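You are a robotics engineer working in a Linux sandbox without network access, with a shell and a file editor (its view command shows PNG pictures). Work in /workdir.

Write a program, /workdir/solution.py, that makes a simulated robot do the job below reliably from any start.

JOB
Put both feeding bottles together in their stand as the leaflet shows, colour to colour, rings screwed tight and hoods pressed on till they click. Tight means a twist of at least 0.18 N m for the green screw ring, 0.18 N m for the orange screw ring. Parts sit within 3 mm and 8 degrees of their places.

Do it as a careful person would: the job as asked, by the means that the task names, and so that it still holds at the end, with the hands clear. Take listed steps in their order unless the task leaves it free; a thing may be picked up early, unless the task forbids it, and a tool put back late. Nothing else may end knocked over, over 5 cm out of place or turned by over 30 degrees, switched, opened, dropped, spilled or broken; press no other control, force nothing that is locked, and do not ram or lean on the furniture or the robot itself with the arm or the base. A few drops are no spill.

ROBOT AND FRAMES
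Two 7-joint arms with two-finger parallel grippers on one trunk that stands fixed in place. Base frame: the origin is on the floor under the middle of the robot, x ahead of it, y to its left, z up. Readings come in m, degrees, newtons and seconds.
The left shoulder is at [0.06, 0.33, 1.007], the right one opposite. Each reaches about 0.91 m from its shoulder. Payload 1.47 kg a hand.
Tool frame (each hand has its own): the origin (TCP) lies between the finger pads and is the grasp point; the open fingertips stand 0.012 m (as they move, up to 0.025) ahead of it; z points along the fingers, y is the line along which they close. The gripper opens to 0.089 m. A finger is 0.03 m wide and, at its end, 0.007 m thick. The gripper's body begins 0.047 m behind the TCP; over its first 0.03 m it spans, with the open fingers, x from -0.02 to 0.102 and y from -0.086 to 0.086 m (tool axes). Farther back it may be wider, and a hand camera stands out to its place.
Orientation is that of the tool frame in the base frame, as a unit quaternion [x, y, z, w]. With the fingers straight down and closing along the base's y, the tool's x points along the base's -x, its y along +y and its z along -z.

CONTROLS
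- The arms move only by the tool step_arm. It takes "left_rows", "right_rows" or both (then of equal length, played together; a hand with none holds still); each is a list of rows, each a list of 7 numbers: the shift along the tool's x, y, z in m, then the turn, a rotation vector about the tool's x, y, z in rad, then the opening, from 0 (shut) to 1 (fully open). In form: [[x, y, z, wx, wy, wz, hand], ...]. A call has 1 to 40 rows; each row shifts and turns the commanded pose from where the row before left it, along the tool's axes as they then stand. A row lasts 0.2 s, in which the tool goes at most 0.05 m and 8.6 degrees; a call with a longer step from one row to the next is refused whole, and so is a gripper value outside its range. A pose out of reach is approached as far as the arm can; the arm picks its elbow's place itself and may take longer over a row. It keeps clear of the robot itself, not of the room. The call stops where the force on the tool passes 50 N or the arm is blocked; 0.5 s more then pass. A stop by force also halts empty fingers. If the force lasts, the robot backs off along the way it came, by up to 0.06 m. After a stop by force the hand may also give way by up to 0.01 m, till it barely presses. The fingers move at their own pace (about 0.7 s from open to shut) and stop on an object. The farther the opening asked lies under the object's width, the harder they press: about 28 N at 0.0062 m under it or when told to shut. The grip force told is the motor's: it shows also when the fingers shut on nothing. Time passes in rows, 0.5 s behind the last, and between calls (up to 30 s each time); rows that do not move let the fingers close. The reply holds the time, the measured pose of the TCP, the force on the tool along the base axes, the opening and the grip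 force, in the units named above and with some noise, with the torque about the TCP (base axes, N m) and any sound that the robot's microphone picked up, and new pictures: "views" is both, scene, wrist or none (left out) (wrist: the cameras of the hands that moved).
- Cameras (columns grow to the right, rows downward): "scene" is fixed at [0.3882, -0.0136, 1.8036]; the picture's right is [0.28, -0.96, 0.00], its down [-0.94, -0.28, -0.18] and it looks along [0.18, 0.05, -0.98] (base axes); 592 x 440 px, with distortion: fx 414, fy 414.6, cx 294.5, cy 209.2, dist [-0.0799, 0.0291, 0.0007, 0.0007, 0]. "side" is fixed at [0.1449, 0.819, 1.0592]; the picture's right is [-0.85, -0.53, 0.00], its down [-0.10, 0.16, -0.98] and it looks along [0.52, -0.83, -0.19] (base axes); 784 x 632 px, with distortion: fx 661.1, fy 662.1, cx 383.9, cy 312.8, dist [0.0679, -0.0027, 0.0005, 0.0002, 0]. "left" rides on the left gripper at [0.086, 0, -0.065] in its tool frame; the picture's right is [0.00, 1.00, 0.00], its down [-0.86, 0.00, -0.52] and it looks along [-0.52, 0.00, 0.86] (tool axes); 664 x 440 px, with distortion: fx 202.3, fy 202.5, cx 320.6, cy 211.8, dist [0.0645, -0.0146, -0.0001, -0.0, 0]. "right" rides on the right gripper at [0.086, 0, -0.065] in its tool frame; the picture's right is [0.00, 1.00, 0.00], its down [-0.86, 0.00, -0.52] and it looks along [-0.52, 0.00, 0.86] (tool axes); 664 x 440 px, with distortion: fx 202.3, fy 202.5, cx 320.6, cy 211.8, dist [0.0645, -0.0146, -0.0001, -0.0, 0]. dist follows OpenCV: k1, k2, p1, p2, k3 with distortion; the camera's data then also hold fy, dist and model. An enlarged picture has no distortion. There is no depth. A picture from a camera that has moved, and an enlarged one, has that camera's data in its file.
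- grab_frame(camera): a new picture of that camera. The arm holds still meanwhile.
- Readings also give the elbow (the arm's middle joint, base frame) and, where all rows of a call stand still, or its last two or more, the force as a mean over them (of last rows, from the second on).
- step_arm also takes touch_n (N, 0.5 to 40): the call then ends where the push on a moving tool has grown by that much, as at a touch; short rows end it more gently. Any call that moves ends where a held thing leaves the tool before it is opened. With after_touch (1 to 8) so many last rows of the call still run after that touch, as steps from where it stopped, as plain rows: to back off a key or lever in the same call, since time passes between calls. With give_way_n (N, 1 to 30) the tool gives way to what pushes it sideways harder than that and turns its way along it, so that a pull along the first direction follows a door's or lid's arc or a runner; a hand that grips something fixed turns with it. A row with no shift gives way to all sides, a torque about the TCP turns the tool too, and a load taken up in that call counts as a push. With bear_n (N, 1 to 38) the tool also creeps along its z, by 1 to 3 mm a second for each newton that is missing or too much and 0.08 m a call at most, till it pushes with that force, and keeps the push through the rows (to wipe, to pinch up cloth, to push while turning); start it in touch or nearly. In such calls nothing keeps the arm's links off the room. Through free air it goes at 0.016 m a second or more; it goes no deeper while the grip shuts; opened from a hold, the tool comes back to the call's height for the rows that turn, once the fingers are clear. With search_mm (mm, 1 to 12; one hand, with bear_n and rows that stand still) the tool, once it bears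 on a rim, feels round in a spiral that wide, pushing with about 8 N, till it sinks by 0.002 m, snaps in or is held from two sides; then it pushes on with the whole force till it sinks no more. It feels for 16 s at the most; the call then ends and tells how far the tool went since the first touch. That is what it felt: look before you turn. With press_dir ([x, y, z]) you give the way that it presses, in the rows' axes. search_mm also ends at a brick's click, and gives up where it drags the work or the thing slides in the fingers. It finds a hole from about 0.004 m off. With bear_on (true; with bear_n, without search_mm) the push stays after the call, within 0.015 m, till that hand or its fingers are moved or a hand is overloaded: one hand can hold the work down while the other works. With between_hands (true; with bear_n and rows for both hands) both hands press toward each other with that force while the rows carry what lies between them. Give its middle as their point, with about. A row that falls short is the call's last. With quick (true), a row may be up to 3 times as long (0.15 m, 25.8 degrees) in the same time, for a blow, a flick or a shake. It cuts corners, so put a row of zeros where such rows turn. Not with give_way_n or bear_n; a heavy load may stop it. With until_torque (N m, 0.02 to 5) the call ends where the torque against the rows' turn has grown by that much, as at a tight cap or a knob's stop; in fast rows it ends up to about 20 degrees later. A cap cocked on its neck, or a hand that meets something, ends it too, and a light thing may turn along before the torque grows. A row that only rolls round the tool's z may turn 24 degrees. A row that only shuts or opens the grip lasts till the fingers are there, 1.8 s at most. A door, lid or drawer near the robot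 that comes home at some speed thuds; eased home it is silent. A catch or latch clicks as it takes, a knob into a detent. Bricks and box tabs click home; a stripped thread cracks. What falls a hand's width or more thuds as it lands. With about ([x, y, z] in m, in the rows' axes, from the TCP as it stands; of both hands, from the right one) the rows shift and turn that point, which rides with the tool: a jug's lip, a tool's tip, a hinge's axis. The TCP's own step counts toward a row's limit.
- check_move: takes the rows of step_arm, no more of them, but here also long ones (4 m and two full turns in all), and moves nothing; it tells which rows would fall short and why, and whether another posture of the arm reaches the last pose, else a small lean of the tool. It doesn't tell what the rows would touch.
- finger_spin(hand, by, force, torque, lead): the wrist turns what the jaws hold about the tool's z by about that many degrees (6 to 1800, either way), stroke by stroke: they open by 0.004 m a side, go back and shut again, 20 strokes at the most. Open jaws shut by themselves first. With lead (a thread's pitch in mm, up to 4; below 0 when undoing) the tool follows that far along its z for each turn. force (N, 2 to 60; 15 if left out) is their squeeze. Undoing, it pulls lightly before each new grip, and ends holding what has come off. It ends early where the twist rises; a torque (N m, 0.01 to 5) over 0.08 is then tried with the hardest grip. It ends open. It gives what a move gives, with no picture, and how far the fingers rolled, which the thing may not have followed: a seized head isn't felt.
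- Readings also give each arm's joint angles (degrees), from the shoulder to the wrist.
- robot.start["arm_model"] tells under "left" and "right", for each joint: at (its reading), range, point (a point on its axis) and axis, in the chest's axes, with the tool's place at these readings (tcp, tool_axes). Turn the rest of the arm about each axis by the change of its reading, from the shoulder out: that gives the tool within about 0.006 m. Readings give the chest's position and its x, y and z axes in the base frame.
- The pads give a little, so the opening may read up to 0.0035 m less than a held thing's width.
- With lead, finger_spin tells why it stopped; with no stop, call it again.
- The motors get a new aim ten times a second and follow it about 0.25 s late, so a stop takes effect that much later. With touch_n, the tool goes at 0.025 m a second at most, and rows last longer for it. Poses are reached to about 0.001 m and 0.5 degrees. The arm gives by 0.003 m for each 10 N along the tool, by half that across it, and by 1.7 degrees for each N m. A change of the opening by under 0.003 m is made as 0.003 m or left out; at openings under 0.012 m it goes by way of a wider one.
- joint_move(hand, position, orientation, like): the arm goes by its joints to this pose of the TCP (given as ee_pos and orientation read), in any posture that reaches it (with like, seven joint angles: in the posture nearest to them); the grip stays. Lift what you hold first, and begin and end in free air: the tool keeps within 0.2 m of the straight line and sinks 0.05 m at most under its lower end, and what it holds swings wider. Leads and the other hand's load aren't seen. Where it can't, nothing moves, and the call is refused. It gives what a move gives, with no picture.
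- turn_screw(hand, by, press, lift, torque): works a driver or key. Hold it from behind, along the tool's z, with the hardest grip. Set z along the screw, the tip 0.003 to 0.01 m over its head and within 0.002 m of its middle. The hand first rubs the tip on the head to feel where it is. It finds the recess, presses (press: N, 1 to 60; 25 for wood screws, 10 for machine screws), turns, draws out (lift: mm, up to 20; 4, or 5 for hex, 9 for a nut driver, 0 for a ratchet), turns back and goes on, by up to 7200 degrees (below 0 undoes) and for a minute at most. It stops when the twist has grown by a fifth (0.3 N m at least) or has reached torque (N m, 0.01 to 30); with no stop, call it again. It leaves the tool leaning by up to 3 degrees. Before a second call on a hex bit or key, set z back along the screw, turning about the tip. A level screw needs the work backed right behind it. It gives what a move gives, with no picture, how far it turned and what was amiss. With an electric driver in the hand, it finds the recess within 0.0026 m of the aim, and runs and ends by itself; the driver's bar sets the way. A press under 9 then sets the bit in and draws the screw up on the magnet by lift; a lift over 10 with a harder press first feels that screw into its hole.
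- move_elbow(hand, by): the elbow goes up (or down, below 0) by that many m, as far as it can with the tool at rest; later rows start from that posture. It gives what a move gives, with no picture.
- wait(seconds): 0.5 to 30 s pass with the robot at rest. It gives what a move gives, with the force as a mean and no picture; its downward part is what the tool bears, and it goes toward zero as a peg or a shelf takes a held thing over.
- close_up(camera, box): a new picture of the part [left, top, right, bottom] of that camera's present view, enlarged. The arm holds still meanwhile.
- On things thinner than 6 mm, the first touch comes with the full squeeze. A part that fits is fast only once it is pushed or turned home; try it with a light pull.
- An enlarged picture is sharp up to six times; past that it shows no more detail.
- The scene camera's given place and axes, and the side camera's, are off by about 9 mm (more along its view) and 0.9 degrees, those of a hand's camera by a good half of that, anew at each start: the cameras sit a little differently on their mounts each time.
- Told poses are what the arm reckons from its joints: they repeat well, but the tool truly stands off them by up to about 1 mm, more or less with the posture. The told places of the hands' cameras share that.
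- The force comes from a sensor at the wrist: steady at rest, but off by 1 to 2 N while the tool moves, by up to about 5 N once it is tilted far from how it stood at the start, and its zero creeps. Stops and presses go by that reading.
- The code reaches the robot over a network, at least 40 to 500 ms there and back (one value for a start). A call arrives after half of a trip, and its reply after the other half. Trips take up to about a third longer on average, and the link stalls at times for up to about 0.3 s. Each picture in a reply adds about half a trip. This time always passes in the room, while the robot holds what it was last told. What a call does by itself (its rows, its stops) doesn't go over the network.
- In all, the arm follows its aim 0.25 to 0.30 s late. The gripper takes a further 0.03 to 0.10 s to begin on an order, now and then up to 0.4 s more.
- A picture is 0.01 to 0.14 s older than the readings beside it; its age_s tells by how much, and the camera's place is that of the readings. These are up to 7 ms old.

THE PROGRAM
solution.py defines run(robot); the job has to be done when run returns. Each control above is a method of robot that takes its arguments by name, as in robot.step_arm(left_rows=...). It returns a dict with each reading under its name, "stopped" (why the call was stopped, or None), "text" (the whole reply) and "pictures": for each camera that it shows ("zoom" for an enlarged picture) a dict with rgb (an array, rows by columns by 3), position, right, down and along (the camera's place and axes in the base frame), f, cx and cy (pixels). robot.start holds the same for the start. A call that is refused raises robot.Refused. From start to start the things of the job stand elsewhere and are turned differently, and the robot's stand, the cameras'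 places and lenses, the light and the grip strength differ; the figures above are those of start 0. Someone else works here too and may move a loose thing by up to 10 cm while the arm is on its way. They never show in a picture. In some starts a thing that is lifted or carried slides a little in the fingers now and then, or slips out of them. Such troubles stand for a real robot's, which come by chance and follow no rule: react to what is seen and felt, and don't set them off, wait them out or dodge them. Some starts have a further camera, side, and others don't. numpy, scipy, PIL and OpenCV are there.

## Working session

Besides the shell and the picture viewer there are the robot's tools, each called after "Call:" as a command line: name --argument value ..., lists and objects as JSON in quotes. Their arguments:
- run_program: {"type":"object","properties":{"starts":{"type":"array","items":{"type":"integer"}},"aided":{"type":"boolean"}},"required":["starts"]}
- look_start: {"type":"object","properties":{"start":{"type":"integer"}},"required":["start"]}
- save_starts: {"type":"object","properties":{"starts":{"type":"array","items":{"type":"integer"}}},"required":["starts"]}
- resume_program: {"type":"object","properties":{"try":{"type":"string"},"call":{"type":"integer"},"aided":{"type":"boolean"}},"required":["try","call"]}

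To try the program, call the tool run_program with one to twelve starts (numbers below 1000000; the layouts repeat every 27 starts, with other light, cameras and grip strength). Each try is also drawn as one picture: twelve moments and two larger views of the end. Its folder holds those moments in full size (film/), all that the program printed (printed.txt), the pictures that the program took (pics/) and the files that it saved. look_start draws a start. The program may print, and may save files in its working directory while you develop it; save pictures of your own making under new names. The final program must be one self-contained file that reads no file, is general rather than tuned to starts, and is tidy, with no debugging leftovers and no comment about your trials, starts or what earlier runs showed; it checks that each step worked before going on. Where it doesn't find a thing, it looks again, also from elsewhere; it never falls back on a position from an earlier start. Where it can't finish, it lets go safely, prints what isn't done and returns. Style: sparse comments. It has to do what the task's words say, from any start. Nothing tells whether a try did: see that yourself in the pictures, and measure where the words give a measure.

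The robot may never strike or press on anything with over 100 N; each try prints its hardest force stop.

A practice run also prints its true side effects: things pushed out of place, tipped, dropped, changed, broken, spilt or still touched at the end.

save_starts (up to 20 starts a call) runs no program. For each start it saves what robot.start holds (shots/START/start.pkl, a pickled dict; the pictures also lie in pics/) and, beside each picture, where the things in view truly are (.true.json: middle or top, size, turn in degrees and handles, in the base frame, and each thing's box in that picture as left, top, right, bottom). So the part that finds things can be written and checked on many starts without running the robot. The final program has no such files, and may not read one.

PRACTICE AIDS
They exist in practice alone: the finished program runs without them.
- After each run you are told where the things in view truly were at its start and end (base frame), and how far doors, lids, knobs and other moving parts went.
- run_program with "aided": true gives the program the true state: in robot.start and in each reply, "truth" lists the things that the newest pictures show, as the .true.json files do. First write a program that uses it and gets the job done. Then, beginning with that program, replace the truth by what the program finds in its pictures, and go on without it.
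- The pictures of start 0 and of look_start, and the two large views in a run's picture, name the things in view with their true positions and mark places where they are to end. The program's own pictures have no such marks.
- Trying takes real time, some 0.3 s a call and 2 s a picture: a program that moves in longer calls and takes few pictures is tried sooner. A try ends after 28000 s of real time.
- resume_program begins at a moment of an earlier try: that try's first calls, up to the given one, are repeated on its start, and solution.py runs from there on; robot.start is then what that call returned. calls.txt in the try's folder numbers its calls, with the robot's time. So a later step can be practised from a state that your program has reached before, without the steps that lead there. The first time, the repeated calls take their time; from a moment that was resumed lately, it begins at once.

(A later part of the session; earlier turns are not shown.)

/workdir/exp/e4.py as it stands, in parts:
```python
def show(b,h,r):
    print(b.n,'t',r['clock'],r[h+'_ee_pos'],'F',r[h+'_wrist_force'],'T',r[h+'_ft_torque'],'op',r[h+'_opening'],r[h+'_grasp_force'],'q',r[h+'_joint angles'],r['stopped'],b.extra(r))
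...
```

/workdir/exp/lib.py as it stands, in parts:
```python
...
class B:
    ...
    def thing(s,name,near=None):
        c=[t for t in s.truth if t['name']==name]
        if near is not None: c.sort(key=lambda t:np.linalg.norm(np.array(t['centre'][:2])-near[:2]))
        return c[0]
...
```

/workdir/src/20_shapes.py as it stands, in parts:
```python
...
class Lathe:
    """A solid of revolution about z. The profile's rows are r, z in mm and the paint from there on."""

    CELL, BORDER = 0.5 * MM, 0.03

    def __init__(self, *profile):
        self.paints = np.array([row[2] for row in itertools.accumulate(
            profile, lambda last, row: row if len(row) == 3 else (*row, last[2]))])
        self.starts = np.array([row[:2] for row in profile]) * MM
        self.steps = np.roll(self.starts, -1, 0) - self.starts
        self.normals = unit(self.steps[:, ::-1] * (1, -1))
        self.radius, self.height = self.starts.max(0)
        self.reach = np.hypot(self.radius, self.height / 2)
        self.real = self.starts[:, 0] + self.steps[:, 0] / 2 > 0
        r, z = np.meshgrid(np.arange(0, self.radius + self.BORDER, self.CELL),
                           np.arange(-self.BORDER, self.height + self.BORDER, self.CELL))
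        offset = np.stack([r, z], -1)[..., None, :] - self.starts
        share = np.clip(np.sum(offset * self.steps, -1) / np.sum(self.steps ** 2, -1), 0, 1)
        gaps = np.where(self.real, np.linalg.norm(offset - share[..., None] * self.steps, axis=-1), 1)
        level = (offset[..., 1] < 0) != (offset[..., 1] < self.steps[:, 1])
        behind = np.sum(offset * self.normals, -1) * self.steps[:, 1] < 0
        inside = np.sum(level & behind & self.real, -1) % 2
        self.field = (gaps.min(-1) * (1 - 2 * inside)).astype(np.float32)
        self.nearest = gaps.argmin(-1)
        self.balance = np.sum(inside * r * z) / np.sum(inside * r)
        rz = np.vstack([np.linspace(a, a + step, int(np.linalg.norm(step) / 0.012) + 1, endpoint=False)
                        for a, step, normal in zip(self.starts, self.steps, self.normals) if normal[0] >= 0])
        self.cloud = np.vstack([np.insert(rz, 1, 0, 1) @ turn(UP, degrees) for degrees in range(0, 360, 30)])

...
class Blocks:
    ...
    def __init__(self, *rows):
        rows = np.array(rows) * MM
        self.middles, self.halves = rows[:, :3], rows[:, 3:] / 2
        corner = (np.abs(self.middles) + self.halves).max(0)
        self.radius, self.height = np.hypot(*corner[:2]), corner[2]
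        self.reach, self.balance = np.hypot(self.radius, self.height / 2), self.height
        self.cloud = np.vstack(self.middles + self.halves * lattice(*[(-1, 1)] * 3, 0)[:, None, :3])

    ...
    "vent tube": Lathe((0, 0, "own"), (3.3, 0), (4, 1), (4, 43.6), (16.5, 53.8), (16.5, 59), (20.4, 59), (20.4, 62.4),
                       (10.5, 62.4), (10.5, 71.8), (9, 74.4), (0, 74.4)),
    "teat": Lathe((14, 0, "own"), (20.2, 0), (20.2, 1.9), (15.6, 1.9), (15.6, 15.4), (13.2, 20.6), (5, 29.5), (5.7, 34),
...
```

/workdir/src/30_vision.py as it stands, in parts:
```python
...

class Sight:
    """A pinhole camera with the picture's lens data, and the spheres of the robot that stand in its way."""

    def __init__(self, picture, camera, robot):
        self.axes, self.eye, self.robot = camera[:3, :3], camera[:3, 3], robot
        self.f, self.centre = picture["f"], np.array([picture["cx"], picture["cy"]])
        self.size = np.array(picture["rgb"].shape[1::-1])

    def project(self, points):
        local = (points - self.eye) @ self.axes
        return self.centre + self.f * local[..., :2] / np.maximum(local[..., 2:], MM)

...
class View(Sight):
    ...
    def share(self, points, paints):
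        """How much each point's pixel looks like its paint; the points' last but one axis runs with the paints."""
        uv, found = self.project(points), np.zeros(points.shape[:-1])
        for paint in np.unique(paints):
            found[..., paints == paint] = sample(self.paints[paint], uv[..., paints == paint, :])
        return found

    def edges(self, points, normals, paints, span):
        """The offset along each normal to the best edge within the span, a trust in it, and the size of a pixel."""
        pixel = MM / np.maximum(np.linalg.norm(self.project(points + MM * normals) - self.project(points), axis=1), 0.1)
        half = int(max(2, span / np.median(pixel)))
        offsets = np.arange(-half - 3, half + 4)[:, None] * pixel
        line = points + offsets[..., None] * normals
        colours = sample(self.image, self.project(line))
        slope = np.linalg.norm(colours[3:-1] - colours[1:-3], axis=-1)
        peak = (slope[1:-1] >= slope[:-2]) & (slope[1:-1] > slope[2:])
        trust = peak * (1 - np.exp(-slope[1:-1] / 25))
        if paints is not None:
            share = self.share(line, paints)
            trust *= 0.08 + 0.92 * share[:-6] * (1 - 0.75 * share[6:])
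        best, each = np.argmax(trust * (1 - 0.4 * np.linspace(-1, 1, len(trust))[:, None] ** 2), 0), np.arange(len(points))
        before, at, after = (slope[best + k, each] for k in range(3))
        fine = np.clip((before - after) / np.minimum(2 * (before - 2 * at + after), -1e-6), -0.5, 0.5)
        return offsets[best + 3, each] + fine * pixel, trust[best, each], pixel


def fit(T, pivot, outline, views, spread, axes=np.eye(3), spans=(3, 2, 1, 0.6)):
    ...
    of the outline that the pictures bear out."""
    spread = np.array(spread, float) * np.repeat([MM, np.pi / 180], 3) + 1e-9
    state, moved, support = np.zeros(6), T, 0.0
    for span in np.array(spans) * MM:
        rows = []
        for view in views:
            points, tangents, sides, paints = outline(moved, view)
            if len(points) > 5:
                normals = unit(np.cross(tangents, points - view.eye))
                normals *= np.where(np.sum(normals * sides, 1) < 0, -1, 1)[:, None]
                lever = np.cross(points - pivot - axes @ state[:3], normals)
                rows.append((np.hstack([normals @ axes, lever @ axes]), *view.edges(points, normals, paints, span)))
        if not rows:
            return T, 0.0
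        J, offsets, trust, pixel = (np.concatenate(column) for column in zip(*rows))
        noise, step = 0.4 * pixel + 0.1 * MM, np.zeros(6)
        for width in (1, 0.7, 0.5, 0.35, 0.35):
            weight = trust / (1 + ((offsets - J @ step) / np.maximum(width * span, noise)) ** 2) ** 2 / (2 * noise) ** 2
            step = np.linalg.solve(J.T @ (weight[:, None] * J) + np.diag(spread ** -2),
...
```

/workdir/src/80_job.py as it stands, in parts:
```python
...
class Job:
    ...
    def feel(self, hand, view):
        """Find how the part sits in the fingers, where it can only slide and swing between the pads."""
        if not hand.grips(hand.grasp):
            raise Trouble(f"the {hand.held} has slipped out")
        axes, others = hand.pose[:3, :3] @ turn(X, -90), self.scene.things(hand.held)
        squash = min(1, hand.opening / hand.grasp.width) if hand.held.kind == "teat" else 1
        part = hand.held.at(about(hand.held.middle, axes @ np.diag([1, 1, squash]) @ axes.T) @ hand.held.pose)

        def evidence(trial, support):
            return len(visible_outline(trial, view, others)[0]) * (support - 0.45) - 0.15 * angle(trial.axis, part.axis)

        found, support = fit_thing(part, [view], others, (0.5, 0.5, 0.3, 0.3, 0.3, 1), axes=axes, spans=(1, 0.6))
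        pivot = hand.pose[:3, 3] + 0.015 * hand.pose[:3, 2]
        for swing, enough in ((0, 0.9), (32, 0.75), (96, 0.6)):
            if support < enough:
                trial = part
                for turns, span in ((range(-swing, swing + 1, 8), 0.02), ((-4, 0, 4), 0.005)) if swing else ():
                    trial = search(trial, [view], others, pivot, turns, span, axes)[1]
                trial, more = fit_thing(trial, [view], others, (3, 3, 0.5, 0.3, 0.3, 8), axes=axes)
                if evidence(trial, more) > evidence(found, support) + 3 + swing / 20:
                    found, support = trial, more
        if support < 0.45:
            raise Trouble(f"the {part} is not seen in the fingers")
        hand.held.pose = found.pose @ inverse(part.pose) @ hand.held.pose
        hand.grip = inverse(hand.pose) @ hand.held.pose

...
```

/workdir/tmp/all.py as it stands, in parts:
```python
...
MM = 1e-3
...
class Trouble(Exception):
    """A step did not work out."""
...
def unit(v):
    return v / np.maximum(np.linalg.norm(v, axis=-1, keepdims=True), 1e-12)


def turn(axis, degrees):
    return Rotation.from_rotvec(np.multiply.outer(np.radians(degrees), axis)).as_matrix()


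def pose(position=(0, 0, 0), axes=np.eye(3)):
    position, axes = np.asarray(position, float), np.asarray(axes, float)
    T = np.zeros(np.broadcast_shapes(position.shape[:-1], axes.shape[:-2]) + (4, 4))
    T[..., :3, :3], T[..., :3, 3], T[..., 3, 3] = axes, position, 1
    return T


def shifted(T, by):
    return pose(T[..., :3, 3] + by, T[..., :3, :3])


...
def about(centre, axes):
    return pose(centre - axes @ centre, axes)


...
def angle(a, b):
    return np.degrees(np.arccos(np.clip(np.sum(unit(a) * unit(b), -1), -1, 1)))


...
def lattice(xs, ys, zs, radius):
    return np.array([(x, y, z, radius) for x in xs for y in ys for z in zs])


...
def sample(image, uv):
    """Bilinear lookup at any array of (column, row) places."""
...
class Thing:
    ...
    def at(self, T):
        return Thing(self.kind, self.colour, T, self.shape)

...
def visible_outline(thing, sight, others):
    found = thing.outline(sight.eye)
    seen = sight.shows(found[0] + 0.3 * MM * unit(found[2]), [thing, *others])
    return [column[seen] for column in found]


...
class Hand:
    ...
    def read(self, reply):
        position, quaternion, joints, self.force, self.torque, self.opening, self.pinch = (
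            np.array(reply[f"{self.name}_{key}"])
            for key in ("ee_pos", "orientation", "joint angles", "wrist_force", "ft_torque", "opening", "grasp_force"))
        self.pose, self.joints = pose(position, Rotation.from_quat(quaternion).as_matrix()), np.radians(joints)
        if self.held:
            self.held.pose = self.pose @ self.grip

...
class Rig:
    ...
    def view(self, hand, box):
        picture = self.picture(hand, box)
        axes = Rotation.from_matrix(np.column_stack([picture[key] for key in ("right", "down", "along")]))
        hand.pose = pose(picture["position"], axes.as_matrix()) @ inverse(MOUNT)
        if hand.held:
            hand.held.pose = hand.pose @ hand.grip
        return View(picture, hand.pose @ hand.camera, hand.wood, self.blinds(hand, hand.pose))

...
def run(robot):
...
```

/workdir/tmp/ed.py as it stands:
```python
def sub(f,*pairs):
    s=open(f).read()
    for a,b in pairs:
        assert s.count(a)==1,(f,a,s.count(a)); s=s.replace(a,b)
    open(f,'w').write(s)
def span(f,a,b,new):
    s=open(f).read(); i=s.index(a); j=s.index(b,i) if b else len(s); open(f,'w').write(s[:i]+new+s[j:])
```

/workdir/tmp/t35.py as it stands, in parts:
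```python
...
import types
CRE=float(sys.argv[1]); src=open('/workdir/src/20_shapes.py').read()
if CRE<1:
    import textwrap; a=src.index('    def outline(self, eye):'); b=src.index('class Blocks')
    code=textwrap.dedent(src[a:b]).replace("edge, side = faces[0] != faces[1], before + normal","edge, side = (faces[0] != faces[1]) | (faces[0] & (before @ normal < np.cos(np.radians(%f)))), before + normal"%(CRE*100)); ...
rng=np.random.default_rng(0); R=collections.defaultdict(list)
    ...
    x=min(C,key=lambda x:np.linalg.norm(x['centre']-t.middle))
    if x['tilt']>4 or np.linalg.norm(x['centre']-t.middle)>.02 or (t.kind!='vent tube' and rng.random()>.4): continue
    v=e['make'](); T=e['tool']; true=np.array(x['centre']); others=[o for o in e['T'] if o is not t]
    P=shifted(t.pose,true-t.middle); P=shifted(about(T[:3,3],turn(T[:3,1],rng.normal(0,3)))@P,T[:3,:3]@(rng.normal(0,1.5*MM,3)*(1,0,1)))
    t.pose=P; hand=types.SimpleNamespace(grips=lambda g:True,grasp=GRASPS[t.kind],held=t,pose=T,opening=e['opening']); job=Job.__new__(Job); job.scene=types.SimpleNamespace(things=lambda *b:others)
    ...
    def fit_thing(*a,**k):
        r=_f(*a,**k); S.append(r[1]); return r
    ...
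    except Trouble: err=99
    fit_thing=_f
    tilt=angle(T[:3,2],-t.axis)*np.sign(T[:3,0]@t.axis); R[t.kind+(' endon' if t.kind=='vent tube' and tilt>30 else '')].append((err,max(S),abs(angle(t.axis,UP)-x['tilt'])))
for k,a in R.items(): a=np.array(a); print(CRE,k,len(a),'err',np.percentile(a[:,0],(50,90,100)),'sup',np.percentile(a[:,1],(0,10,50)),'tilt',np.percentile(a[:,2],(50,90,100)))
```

```bash
cd /workdir; python - <<'E'
exec(open('tmp/ed.py').read())
sub('src/20_shapes.py',('''    """A solid of revolution about z. The profile's rows are r, z in mm and the paint from there on."""''','''    """A solid of revolution about z. The profile's rows are r, z in mm and the paint from there on.

    With `creases`, its sharp rims count as edges even where both their faces show."""'''),
("    def __init__(self, *profile):\n","    def __init__(self, *profile, creases=False):\n        self.creases = creases\n"),
("edge, side = faces[0] != faces[1], before + normal","edge, side = faces[0] | faces[1] if self.creases else faces[0] != faces[1], before + normal"),
("(10.5, 62.4), (10.5, 71.8), (9, 74.4), (0, 74.4)),","(10.5, 62.4), (10.5, 71.8), (9, 74.4), (0, 74.4), creases=True),"))
s=open('tmp/t35.py').read().replace("    fit_thing=_f\n","    fit_thing=_f\n    if err>4: print(run[-3:],e['n'],t,'%.1f'%err,np.round(S,2),len(visible_outline(t,v,others)[0]))\n").replace("(t.kind!='vent tube' and rng.random()>.4)","t.kind!='vent tube'")
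open('tmp/t35.py','w').write(s)
E
python tmp/t35.py 1
```

```text
106 140 blue vent tube 6.8 [0.57 0.68 0.77] 63
107 162 blue vent tube 12.7 [0.59 0.3  0.72] 67
107 204 blue vent tube 10.2 [0.38 0.59 0.61 0.69] 65
107 210 blue vent tube 16.9 [0.33 0.25 0.57 0.44] 56
107 216 blue vent tube 27.9 [0.3  0.28 0.48 0.34] 58
107 247 blue vent tube 16.8 [0.38 0.3  0.47 0.58] 69
109 131 blue vent tube 4.3 [0.61 0.81] 67
109 137 blue vent tube 5.6 [0.65 0.52 0.77] 63
111 156 blue vent tube 9.6 [0.36 0.52 0.62 0.51] 66
111 159 blue vent tube 11.0 [0.43 0.72 0.4 ] 66
t97 249 blue vent tube 10.8 [0.54 0.71 0.61] 66
t97 280 blue vent tube 25.2 [0.63 0.43 0.81] 60
t97 324 blue vent tube 19.4 [0.57 0.49 0.75] 55
1.0 vent tube 9 err [0.88 1.94 2.16] sup [0.84 0.89 0.93] tilt [1.08 2.05 2.56]
1.0 vent tube endon 56 err [ 1.48 11.88 27.92] sup [0.48 0.64 0.84] tilt [ 0.63 11.52 30.65]
```

```bash
cd /workdir; python - <<'E'
exec(open('tmp/ed.py').read())
V='src/30_vision.py'
sub(V,('''            share = self.share(line, paints)
            trust *= 0.08 + 0.92 * share[:-6] * (1 - 0.75 * share[6:])
''','''            share = self.share(line, paints)
            trust *= painted(share[:-6], share[6:])
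'''),
('''class Sight:''','''def painted(inside, outside):
    """How much an edge is trusted, by the share of the right paint on its two sides."""
    return 0.08 + 0.92 * inside * (1 - 0.75 * outside)


class Sight:'''),
('''    def edges(self, points''','''    def normals(self, points, tangents, sides):
        normals = unit(np.cross(tangents, points - self.eye))
        return normals * np.where(np.sum(normals * sides, 1) < 0, -1, 1)[:, None]

    def edges(self, points'''),
('''                normals = unit(np.cross(tangents, points - view.eye))
                normals *= np.where(np.sum(normals * sides, 1) < 0, -1, 1)[:, None]
''','''                normals = view.normals(points, tangents, sides)
'''),
('''        normals = unit(np.cross(tangents, points - view.eye))
        normals *= np.sign(np.sum(normals * sides, 1))[:, None] * MM
''','''        normals = view.normals(points, tangents, sides) * MM
'''))
open(V,'a').write('''

def traces(thing, view, others, pivot, turns, span, axes):
    """The thing turned about the axes' z and shifted across it, in the few ways that best put its outline on edges."""
    steps = np.arange(-span, span + MM / 2, MM)
    shifts, trials, scores = lattice(steps, steps, [0], 0)[:, :3] @ axes.T, [], []
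    for degrees in turns:
        trials.append(about(pivot, turn(axes[:, 2], degrees)) @ thing.pose)
        points, tangents, sides, paints = visible_outline(thing.at(trials[-1]), view, others)
        across = 0.7 * MM * view.normals(points, tangents, sides)
        inner, outer = (points + shifts[:, None] + side * across for side in (-1, 1))
        slope = np.linalg.norm(sample(view.image, view.project(outer)) - sample(view.image, view.project(inner)), axis=-1)
        trust = (1 - np.exp(-slope / 25)) * np.sqrt(painted(view.share(inner, paints), view.share(outer, paints)))
        scores.append(np.sum(trust - 0.15, 1).reshape(len(steps), -1))
    scores = np.array(scores)
    peaks = np.flatnonzero(scores == ndimage.maximum_filter(scores, 3))
    return [thing.at(shifted(trials[k // len(shifts)], shifts[k % len(shifts)])) for k in peaks[np.argsort(-scores.flat[peaks])[:8]]]
''')
span('src/80_job.py',"        def evidence(trial","        if support < 0.45:\n            raise Trouble(f\"the {part} is not seen",'''        pivot = hand.pose[:3, 3] + 0.015 * hand.pose[:3, 2]

        def fitted(trial):
            trial, support = fit_thing(trial, [view], others, (1, 1, 0.4, 0.3, 0.3, 2), axes=axes, spans=(1.2, 0.8, 0.6))
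            slid = np.linalg.norm(trial.middle - part.middle) / MM + angle(trial.axis, part.axis) / 2
            return len(visible_outline(trial, view, others)[0]) * (support - 0.45) - np.sqrt(slid), support, trial

        fits = [fitted(part)]
        for swing, span, enough in ((12, 0.007, 0.92), (48, 0.024, 0.75), (120, 0.024, 0.55)):
            if max(fits, key=lambda f: f[0])[1] < enough:
                fits += map(fitted, traces(part, view, others, pivot, range(-swing, swing + 1, 3), span, axes))
        _, support, found = max(fits, key=lambda f: f[0])
''')
s=open('src/80_job.py').read().replace("@ hand.held.pose)\n\n        pivot","@ hand.held.pose)\n        pivot"); open('src/80_job.py','w').write(s)
s=open('tmp/t35.py').read().replace("t.kind!='vent tube'):","(t.kind!='vent tube' and rng.random()>.4)):").replace("or t.kind!='vent tube': continue","or (t.kind!='vent tube' and rng.random()>.4): continue").replace("np.round(S,2)","max(S)")
s=s.replace("rng.normal(0,3)","rng.normal(0,3*K)").replace("1.5*MM,3","1.5*MM*K,3").replace("CRE=float(sys.argv[1]);","CRE=1; K=float(sys.argv[1]);")
open('tmp/t35.py','w').write(s)
E
time (python tmp/t35.py 1 > /tmp/o1.txt 2>&1 & python tmp/t35.py 5 > /tmp/o2.txt 2>&1; wait); cat /tmp/o1.txt /tmp/o2.txt
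```

```text
106 137 blue vent tube 4.1 0.9058823529411765 85
106 176 blue vent tube 8.0 0.7727272727272727 64
106 178 blue vent tube 20.1 0.8125 64
106 199 tan teat 10.3 0.7727272727272727 64
108 365 tan teat 5.7 0.7954545454545454 35
109 134 blue vent tube 6.8 0.835820895522388 69
109 184 blue vent tube 5.2 0.8461538461538461 66
109 443 tan teat 4.5 0.9130434782608695 41
112 306 tan teat 8.5 0.746031746031746 44
t97 255 blue vent tube 10.0 0.9344262295081968 66
t97 352 tan teat 8.0 0.7894736842105263 63
t97 356 tan teat 8.7 0.7872340425531915 38
t97 359 tan teat 9.6 0.7872340425531915 62
t97 413 tan teat 4.5 0.9782608695652174 57
t97 417 tan teat 4.9 0.7878787878787878 48
1 vent tube 9 err [1.43 2.59 2.76] sup [0.87 0.87 0.93] tilt [1.71 2.87 3.51]
1 teat 29 err [ 1.89  8.56 10.25] sup [0.75 0.77 0.89] tilt [ 2.73 15.72 34.55]
1 screw ring 15 err [0.67 1.42 1.6 ] sup [0.83 0.92 0.95] tilt [ 0.57  0.87 10.24]
1 hood 6 err [0.9  1.53 1.74] sup [0.79 0.81 0.88] tilt [1.63 1.94 2.15]
1 vent tube endon 56 err [ 1.14  3.95 20.05] sup [0.73 0.82 0.94] tilt [ 0.7   3.25 23.42]
105 285 tan teat 22.0 0.7808219178082192 79
106 176 blue vent tube 7.8 0.7142857142857143 69
106 178 blue vent tube 18.4 0.7580645161290323 64
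106 199 tan teat 15.9 0.8205128205128205 59
106 306 tan teat 5.4 0.8378378378378378 33
106 333 tan teat 14.5 0.9090909090909091 62
107 134 blue vent tube 14.5 0.8360655737704918 61
107 212 blue vent tube 9.8 0.8292682926829268 41
107 218 blue vent tube 4.6 0.8103448275862069 58
107 220 blue vent tube 13.5 0.7058823529411765 57
107 253 blue vent tube 10.3 0.8235294117647058 54
107 281 tan teat 12.3 0.7692307692307693 34
108 192 blue vent tube 7.5 0.723404255319149 98
108 365 tan teat 5.9 0.8333333333333334 40
109 137 blue vent tube 19.3 0.8913043478260869 47
109 187 blue vent tube 12.0 0.8405797101449275 74
109 190 blue vent tube 39.4 0.9166666666666666 36
109 328 tan teat 7.3 0.8961038961038961 62
109 443 tan teat 10.6 0.9069767441860465 40
109 488 tan teat 11.8 0.851063829787234 41
111 348 tan teat 5.2 0.7037037037037037 95
112 177 blue vent tube 8.4 0.7209302325581395 113
112 327 tan teat 11.5 0.8863636363636364 62
t97 200 blue vent tube 6.4 0.8266666666666667 150
t97 249 blue vent tube 8.2 0.835820895522388 66
t97 255 blue vent tube 7.4 0.9672131147540983 62
t97 257 blue vent tube 9.1 0.835820895522388 67
t97 259 blue vent tube 10.2 0.7833333333333333 62
t97 263 blue vent tube 24.7 0.8627450980392157 51
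t97 265 blue vent tube 9.2 0.8382352941176471 69
t97 270 blue vent tube 33.4 0.7816091954022989 87
t97 273 blue vent tube 8.0 0.75 68
t97 276 blue vent tube 13.7 0.8032786885245902 61
t97 282 blue vent tube 15.0 0.8 54
t97 284 blue vent tube 8.0 0.9259259259259259 53
t97 319 blue vent tube 14.4 0.6153846153846154 74
t97 322 blue vent tube 11.7 0.7962962962962963 54
t97 328 blue vent tube 5.3 0.8059701492537313 67
t97 352 tan teat 13.9 0.7714285714285715 52
t97 356 tan teat 6.6 0.8333333333333334 37
t97 359 tan teat 12.1 0.9130434782608695 81
t97 413 tan teat 20.7 0.8813559322033898 68
t97 417 tan teat 5.8 0.7857142857142857 52
t97 564 green screw ring 5.4 0.7372881355932204 116
1 vent tube 9 err [2.59 7.67 8.44] sup [0.72 0.72 0.87] tilt [ 2.65 10.04 20.93]
1 teat 29 err [ 5.42 14.81 21.97] sup [0.7  0.78 0.89] tilt [ 7.38 38.74 71.57]
1 screw ring 15 err [0.73 1.64 5.38] sup [0.74 0.84 0.96] tilt [ 0.67  5.77 39.72]
1 hood 6 err [2.16 3.4  3.58] sup [0.77 0.78 0.86] tilt [2.91 6.8  8.05]
1 vent tube endon 56 err [ 3.58 14.76 39.36] sup [0.62 0.76 0.85] tilt [ 1.94 15.33 43.14]
real	1m28.153s
user	1m54.842s
sys	0m1.035s
```

```bash
cd /workdir && ls && wc -l src/*.py && cat src/80_job.py
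```

```text
build.sh
dev
exp
pics
runs
shots
solution.py
src
src_ctx4
src_ctx5
start0
tmp
  236 src/10_kin.py
  203 src/20_shapes.py
  235 src/30_vision.py
  174 src/40_survey.py
   76 src/50_scene.py
  205 src/60_rig.py
  213 src/70_plan.py
  400 src/80_job.py
 1742 total


# ---------------------------------------------------------------- the job

# Places from which each hand looks over its side of the table, with the tool's tilt.
OUTLOOKS = (((0.46, 0.11, 1.06), 12), ((0.63, 0.11, 1.07), 8), ((0.68, 0.11, 1.08), 22),
            ((0.68, 0.37, 1.08), 22), ((0.63, 0.37, 1.07), 8), ((0.46, 0.37, 1.06), 12))
WIDE = [100, 0, 540, 292]
SNUG, TIGHT, AWKWARD = 0.08, 0.29, 45


class Job:
    def __init__(self, robot):
        self.scene = Scene()
        self.rig = Rig(robot, self.scene)

    # ------------------------------------------------------------ looking

    def survey(self):
        """Look over the whole table: check what is known, find what is missing, and map the rest."""
        rig, scene, views = self.rig, self.scene, []
        for hand in rig.hands:
            if hand.held and scene.has_stand():
                self.put_down(hand, scene.stacks[0])
        for hand in rig.hands:
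            rig.park(rig.other(hand))
            if hand.camera is MOUNT:
                camera = rig.calibrate(hand)
                rig.travel(hand, hand.posture(*OUTLOOKS[0]))
                hand.wood, hand.camera = wood_colour(rig.view(hand, WIDE)), camera
            for place, tilt in OUTLOOKS[:3 if hand.held else None]:
                aside = np.clip(rig.chance(3) / 100, (-0.04, -0.04, 0), (0.01, 0.04, 0.02))
                rig.travel(hand, hand.posture(place + aside, tilt))
                views.append(rig.view(hand, WIDE))
                views[-1].robot = np.vstack([views[-1].robot, carried(hand.pose, hand.load(0.008))])
        with scene.supposing(gone=[hand.held for hand in rig.hands]):
            scene.update(views)
        if not scene.has_stand():
            raise Trouble("the stand is not to be seen")

    def pinpoint(self, view, thing, span):
        """Find a loose part or a stack again near its place, if the picture shows enough of it."""
        scene, others = self.scene, self.scene.things(thing)
        if len(visible_outline(thing, view, others)[0]) < 25:
            return
        found, support = refine(thing, [view], others)
        if support < 0.8:
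            trial = settle(thing, [view], others, span)[1]
            found, support = max(refine(trial, [view], others), (found, support), key=lambda fitted: fitted[1])
        moved = np.linalg.norm(found.middle - thing.middle) > 7 * MM or angle(found.axis, thing.axis) > 12
        if support < 0.5 or (moved and thing in scene.stacks):
            thing.lose()
            raise Trouble(f"the {thing} is not where it was")
        thing.pose = found.pose
        if moved:
            raise Trouble(f"the {thing} has moved")

    def feel(self, hand, view):
        """Find how the part sits in the fingers, where it can only slide and swing between the pads."""
        if not hand.grips(hand.grasp):
            raise Trouble(f"the {hand.held} has slipped out")
        axes, others = hand.pose[:3, :3] @ turn(X, -90), self.scene.things(hand.held)
        squash = min(1, hand.opening / hand.grasp.width) if hand.held.kind == "teat" else 1
        part = hand.held.at(about(hand.held.middle, axes @ np.diag([1, 1, squash]) @ axes.T) @ hand.held.pose)
        pivot = hand.pose[:3, 3] + 0.015 * hand.pose[:3, 2]

        def fitted(trial):
            trial, support = fit_thing(trial, [view], others, (1, 1, 0.4, 0.3, 0.3, 2), axes=axes, spans=(1.2, 0.8, 0.6))
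            slid = np.linalg.norm(trial.middle - part.middle) / MM + angle(trial.axis, part.axis) / 2
            return len(visible_outline(trial, view, others)[0]) * (support - 0.45) - np.sqrt(slid), support, trial

        fits = [fitted(part)]
        for swing, span, enough in ((12, 0.007, 0.92), (48, 0.024, 0.75), (120, 0.024, 0.55)):
            if max(fits, key=lambda f: f[0])[1] < enough:
                fits += map(fitted, traces(part, view, others, pivot, range(-swing, swing + 1, 3), span, axes))
        _, support, found = max(fits, key=lambda f: f[0])
        if support < 0.45:
            raise Trouble(f"the {part} is not seen in the fingers")
        hand.held.pose = found.pose @ inverse(part.pose) @ hand.held.pose
        hand.grip = inverse(hand.pose) @ hand.held.pose

    def vantage(self, hand, joints, stack):
        """Go to the posture, or to one near it from which the hand's camera sees more, and find the stack again."""
        rig, tool = self.rig, hand.arm.forward(joints)
        ways = np.array([-0.12 * tool[:3, 2] * (1, 1, 0), 0.09 * tool[:3, 1], 0.05 * UP])
        offsets = lattice((0, 1), (0, -1, 1), (0, 1), 0)[:, :3] @ ways
        tools = shifted(tool, offsets)
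        postures, reached = hand.arm.solve(tools, joints, 10, posture=False)
        seen = np.zeros(len(tools))
        for k in np.flatnonzero(reached & (rig.clearance(hand, postures) > 0.01)):
            load = [hand.held.at(tools[k] @ hand.grip)] if hand.held else []
            seen[k] = len(visible_outline(stack, rig.sight(hand, tools[k]), self.scene.things(stack, hand.held) + load)[0])
        rig.travel(hand, postures[np.argmax(np.minimum(seen, 150) / (1 + 8 * np.linalg.norm(offsets, axis=1)))])
        self.regard(hand, stack)

    def regard(self, hand, stack):
        view = self.rig.look(hand, [stack, hand.held] if hand.held else [stack])
        if hand.held:
            self.feel(hand, view)
        self.pinpoint(view, stack, 0.02)

    # ------------------------------------------------------------ handling parts

    def grip(self, hand, grasp, thing):
        self.rig.jaws(hand, grasp.order)
        if not hand.grips(grasp):
            raise Trouble(f"the fingers did not close on the {thing}")

    def let_go(self, hand, rise):
        hand.held = None
        self.rig.jaws(hand, min(hand.opening + PLAY + 2 * MM, FULL_OPENING))
        for goal in backed_off(hand.pose, np.array([STRADDLE, rise])):
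            self.rig.slide(hand, goal, 0.015)

    def pick(self, plan, part):
        rig, hand = self.rig, plan.hand
        rig.park(rig.other(hand))
        rig.jaws(hand, plan.grasp.width + PLAY)
        rig.travel(hand, plan.joints)
        self.pinpoint(rig.look(hand, [part], 0.04), part, 0.02)
        tool = part.pose @ plan.grip
        near = max(STRADDLE, part.cloud[:, 2].max() - TABLE + 0.012 - headroom(carried(tool, hand.spheres())))
        rig.slide(hand, backed_off(tool, near, plan.slant), 0.005, touch_n=5)
        self.pinpoint(rig.look(hand, [part]), part, 0.008)
        tool = part.pose @ plan.grip
        hand.haven = backed_off(tool, near, plan.slant)
        rig.slide(hand, hand.haven)
        rig.slide(hand, tool, 0.003, touch_n=4)
        self.grip(hand, plan.grasp, part)
        hand.held, hand.grasp, hand.grip = part, plan.grasp, inverse(hand.pose) @ part.pose
        hand.grip[1, 3] = inverse(plan.grip)[1, 3]
        hand.haven, top = shifted(hand.aim, np.array(plan_lift(rig, hand)))
        rig.slide(hand, hand.haven, 0.005, touch_n=6)
        hand.haven = None
        rig.slide(hand, top, 0.015)
        self.feel(hand, rig.look(hand, [part]))

    def put_down(self, hand, stack):
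        rig, part = self.rig, hand.held
        plan = plan_put(rig, hand, stack)
        rig.travel(hand, plan.joints)
        with contextlib.suppress(Trouble):
            self.feel(hand, rig.look(hand, [part]))
        tool = landing(hand, plan.grip)
        rig.slide(hand, shifted(tool, 0.1 * UP))
        rig.lower(hand, shifted(tool, -MM * UP), 0.006)
        if (hand.pose - tool)[2, 3] > 0.02:
            raise Trouble(f"something is in the way of the {part}")
        self.let_go(hand, RISE)
        part.pose = plan.grip

    def relocate(self, part, stack, plan):
        """Move a part to a place from which it is more easily brought to the stack."""
        self.pick(plan, part)
        self.put_down(plan.hand, stack)

    def make_room(self, part, stack):
        """Move away a neighbour that keeps the hands from the part."""
        others = [other for other in self.scene.loose if other is not part and other.pose is not None]
        for other in sorted(others, key=lambda other: np.linalg.norm(other.middle - part.middle))[:3]:
            with self.scene.supposing(gone=[other]):
                helps = np.isfinite(plan_fetch(self.rig, part).cost)
            plan = plan_fetch(self.rig, other) if helps else None
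            if plan and np.isfinite(plan.cost):
                return self.relocate(other, stack, plan)
        raise Trouble(f"no hand can take the {part}")

    def clear_way(self):
        """Bring forward the parts that the growing stacks would put out of reach."""
        rig, scene, kinds = self.rig, self.scene, list(SEATS)
        for part in [part for part in scene.loose if part.kind != "bottle" and part.pose is not None]:
            earlier = kinds[:kinds.index(part.kind)]
            with scene.supposing([other for other in scene.loose if other.kind in earlier], earlier + [part.kind]):
                later = plan_fetch(rig, part).cost
            if later > AWKWARD and (plan := plan_fetch(rig, part)).cost < later - 20:
                self.relocate(part, scene.stacks[0], plan)

    def seat(self, hand, stack):
        rig, part = self.rig, hand.held
        rise = stack.shape.height + 0.012 - SEATS[part.kind]
        plan = cheapest(rig, hand, hand.grasp, ROLLS, *rate(
            rig, hand, seat_pose(part, stack) @ ROLLS @ inverse(hand.grip), hand.grasp.width, LIFT, [part, stack]))
        if np.isinf(plan.cost):
            self.put_down(hand, stack)
            raise Trouble(f"the {part} had to be put down")
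        self.vantage(hand, plan.joints, stack)

        def tool(height):
            return shifted(seat_pose(part, stack) @ plan.grip @ inverse(hand.grip), height * UP)

        rig.slide(hand, shifted(tool(rise), UP * max(0, (hand.aim - tool(rise))[2, 3])))
        rig.slide(hand, tool(rise))
        if part.kind == "teat":
            # Squeezed oval, it would catch on the vent tube's knob.
            rig.jaws(hand, hand.grasp.width - 3.5 * MM)
        self.regard(hand, stack)
        hand.haven = tool(rise)
        rig.slide(hand, tool(rise - 0.004))
        for stir in (0, 0.8, 1.2, 1.6, 1.2, 2):
            touched = rig.lower(hand, tool(-0.007), 0.022, stir * MM)
            self.feel(hand, rig.look(hand, [part]))
            if touched and seated(part, stack, 3 * MM):
                break
        else:
            raise Trouble(f"the {part} did not go down onto its seat")
        hand.haven = None
        self.let_go(hand, LIFT)
        self.inspect(hand, part, stack)

    def inspect(self, hand, part, stack):
        """See that a part just let go sits on its seat."""
        part.pose = seat_pose(part, stack)
        views, others = [self.rig.look(hand, [part])], self.scene.things(part)
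        found, support = fit_thing(part, views, others, (1.5, 1.5, 1.5, 2, 2, 0))
        part.pose = found.pose
        if rating(match(part, views, others)[0], support, views) < 0.09 or not seated(part, stack, 3.5 * MM):
            part.lose()
            raise Trouble(f"the {part} does not sit right")

    def add(self, kind, stack):
        """Bring a part of this kind onto the stack."""
        rig, scene = self.rig, self.scene
        parts = [part for part in scene.loose if part.pose is not None
                 and (part.kind, part.colour) == (kind, PAINTS.get(kind, stack.colour))]
        for hand in rig.hands:
            if hand.held and (hand.held not in parts or hand.grasp is not GRASPS[kind] or rig.setbacks % 3 == 2):
                self.put_down(hand, stack)
        if not parts:
            raise Trouble(f"no {kind} for the {stack} is to be seen")
        hand = next((hand for hand in rig.hands if hand.held), None)
        part = hand.held if hand else next((part for part in parts if seated(part, stack, 3.5 * MM)), None)
        if not part:
            plan, part = min(((plan_transfer(rig, part, stack), part) for part in parts), key=lambda pair: pair[0].cost)
            if plan.cost > AWKWARD:
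                fetch, part = min(((plan_fetch(rig, part), part) for part in parts), key=lambda pair: pair[0].cost)
                if np.isinf(fetch.cost):
                    self.make_room(part, stack)
                elif fetch.cost < plan.cost - 15:
                    self.relocate(part, stack, fetch)
                plan, part = min(((plan_transfer(rig, part, stack), part) for part in parts), key=lambda pair: pair[0].cost)
            if np.isinf(plan.cost):
                raise Trouble(f"no hand can bring the {part} to the stand")
            hand = plan.hand
            self.pick(plan, part)
        if hand:
            self.seat(hand, stack)
        scene.loose.remove(part)
        heap(stack, kind)

    # ------------------------------------------------------------ working on a stack

    def reach(self, plan, stack, rise):
        """Look at the stack and come down to this height over the planned pose."""
        rig, hand = self.rig, plan.hand
        rig.jaws(hand, plan.grasp.width + PLAY)
        self.vantage(hand, plan.joints, stack)
        tool = stack.pose @ plan.grip
        rig.slide(hand, shifted(tool, UP * (hand.aim - tool)[2, 3]))
        rig.slide(hand, shifted(tool, rise * UP), 0.005, touch_n=5)

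    def tighten(self, stack):
        """One hand holds the bottle while the other turns the ring, in short steps with the twist read after each."""
        rig, ring = self.rig, stack.shape.layers[-1]
        hold, screw, stroke = plan_hold(rig, stack)
        holder, hand, sunk = hold.hand, screw.hand, SEATS[ring.kind] - ring.foot[2]
        rig.park(hand)
        self.reach(hold, stack, 0)
        self.grip(holder, HOLDING, f"{stack.colour} bottle")
        self.reach(screw, stack, -sunk)

        def tool(degrees, depth):
            return stack.pose @ pose(-min(depth, THREAD + MM) * UP, turn(UP, -degrees)) @ screw.grip

        def twist():
            return (hand.torque + np.cross(hand.pose[:3, 3] - stack.foot, hand.force))[2]

        snug, most = sunk > 0, 0
        for _ in range(1100 // stroke):
            self.grip(hand, SCREWING, ring)
            slack, turned = twist(), 0
            while turned < stroke and most < TIGHT:
                ahead = min(3 if snug else 15, int(stroke - turned))
                way = turned + np.linspace(0, ahead, 2 + ahead // 6)[1:]
                if rig.play(hand, [tool(degrees, sunk + PITCH * degrees / 360) for degrees in way]):
                    raise Trouble(f"the hand was stopped at the {ring}")
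                turned, most = way[-1], twist() - slack
                snug = most > SNUG or (snug and turned < 15)
            sunk = THREAD if most >= TIGHT else min(sunk + PITCH * turned / 360, THREAD)
            heap(stack, ring.kind, sunk)
            rig.jaws(hand, SCREWING.width + PLAY)
            if most >= TIGHT:
                break
            rig.play(hand, [tool(degrees, sunk) for degrees in np.linspace(turned, 0, 2 + int(turned / 7.5))[1:]])
        else:
            raise Trouble(f"the {ring} does not get tight")
        self.let_go(hand, RISE)
        sunk = self.gauge(hand, stack)
        rig.park(hand)
        self.let_go(holder, RISE + 0.02)
        heap(stack, ring.kind, THREAD if sunk > THREAD / 2 else sunk)
        if sunk < THREAD / 2:
            raise Trouble(f"the {ring} stands too high")

    def gauge(self, hand, stack):
        """How far the ring is seen to have gone down its thread."""
        view, depths, supports = self.rig.look(hand, [stack]), np.linspace(THREAD, 0, 4), []
        for depth in depths:
            heap(stack, "screw ring", depth)
            supports.append(refine(stack, [view], self.scene.things(stack))[1])
        return depths[np.argmax(supports)]

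    def press(self, stack):
        """Push on the hood with the fingertips, harder bit by bit, till it clicks."""
        rig = self.rig

        def clicked():
            return any("snap" in sound for sound in rig.sounds)

        plan = best(cheapest(rig, hand, PRESSING, PRESSING.grips, *rate(
            rig, hand, stack.pose @ PRESSING.grips, PRESSING.width, 0.05, [stack])) for hand in rig.hands)
        if np.isinf(plan.cost):
            raise Trouble(f"no hand can press the {stack.colour} hood")
        hand = plan.hand
        rig.park(rig.other(hand))
        self.reach(plan, stack, 0.015)
        rig.jaws(hand, PRESSING.order)
        free = hand.force
        rig.lower(hand, shifted(hand.aim, -0.02 * UP), 0.02)
        for _ in range(40):
            push = hand.force - free
            if clicked() or push[2] > 46:
                break
            rig.play(hand, [shifted(hand.aim, np.append(np.clip(0.3 * push[:2], -1, 1), -2) * MM)])
        rig.slide(hand, shifted(hand.pose, 0.04 * UP), 0.005)
        if not clicked():
            raise Trouble(f"the {stack.colour} hood did not click")
        rig.sounds.clear()

    # ------------------------------------------------------------ the order of work

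    def recover(self):
        """After a setback: let go of all but a loose part that is still held, and get clear."""
        rig = self.rig
        for hand in sorted(rig.hands, key=lambda hand: -hand.pose[2, 3]):
            if hand.held and not hand.grips(hand.grasp):
                hand.held.lose()
                hand.held = None
            if not hand.held and hand.pinch > 0.8:
                rig.jaws(hand, min(hand.opening + PLAY, FULL_OPENING))
            if hand.haven is not None:
                haven, hand.haven = hand.haven, None
                rig.play(hand, line(hand.aim, haven, 0.005))
            rise = 0.2 - headroom(carried(hand.pose, hand.spheres()))
            if rise > 0:
                rig.play(hand, line(hand.aim, shifted(hand.pose, rise * UP), 0.01))
                hand.aim = hand.pose
            if np.linalg.norm((hand.pose - rig.other(hand).pose)[:3, 3]) < 0.3:
                rig.park(hand)

    def persist(self, step, *arguments):
        for self.rig.setbacks in range(8):
            try:
                if self.rig.setbacks:
                    self.recover()
                    if step != self.survey and (self.scene.missing() or self.rig.setbacks == 4):
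                        self.survey()
                return step(*arguments)
            except Trouble as trouble:
                reason = trouble
        raise reason

    def steps(self):
        yield "table looked over", self.survey
        yield "parts behind the stand brought forward", self.clear_way
        stacks = self.scene.stacks
        for kind in SEATS:
            for stack in stacks:
                yield f"{kind} on the {stack.colour} side", self.add, kind, stack
                if kind == "hood":
                    yield f"{stack.colour} hood pressed on", self.press, stack
            if kind == "screw ring":
                for stack in stacks:
                    yield f"{stack.colour} ring screwed tight", self.tighten, stack


def run(robot):
    job = Job(robot)
    steps = list(job.steps())
    try:
        while steps:
            job.persist(*steps[0][1:])
            steps.pop(0)
    except Trouble as trouble:
        print(f"Gave up: {trouble}. Not done: {'; '.join(step[0] for step in steps)}.")
    for hand in job.rig.hands:
        with contextlib.suppress(Trouble):
            job.recover()
            if hand.held:
                job.put_down(hand, None)
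            job.rig.park(hand)
```

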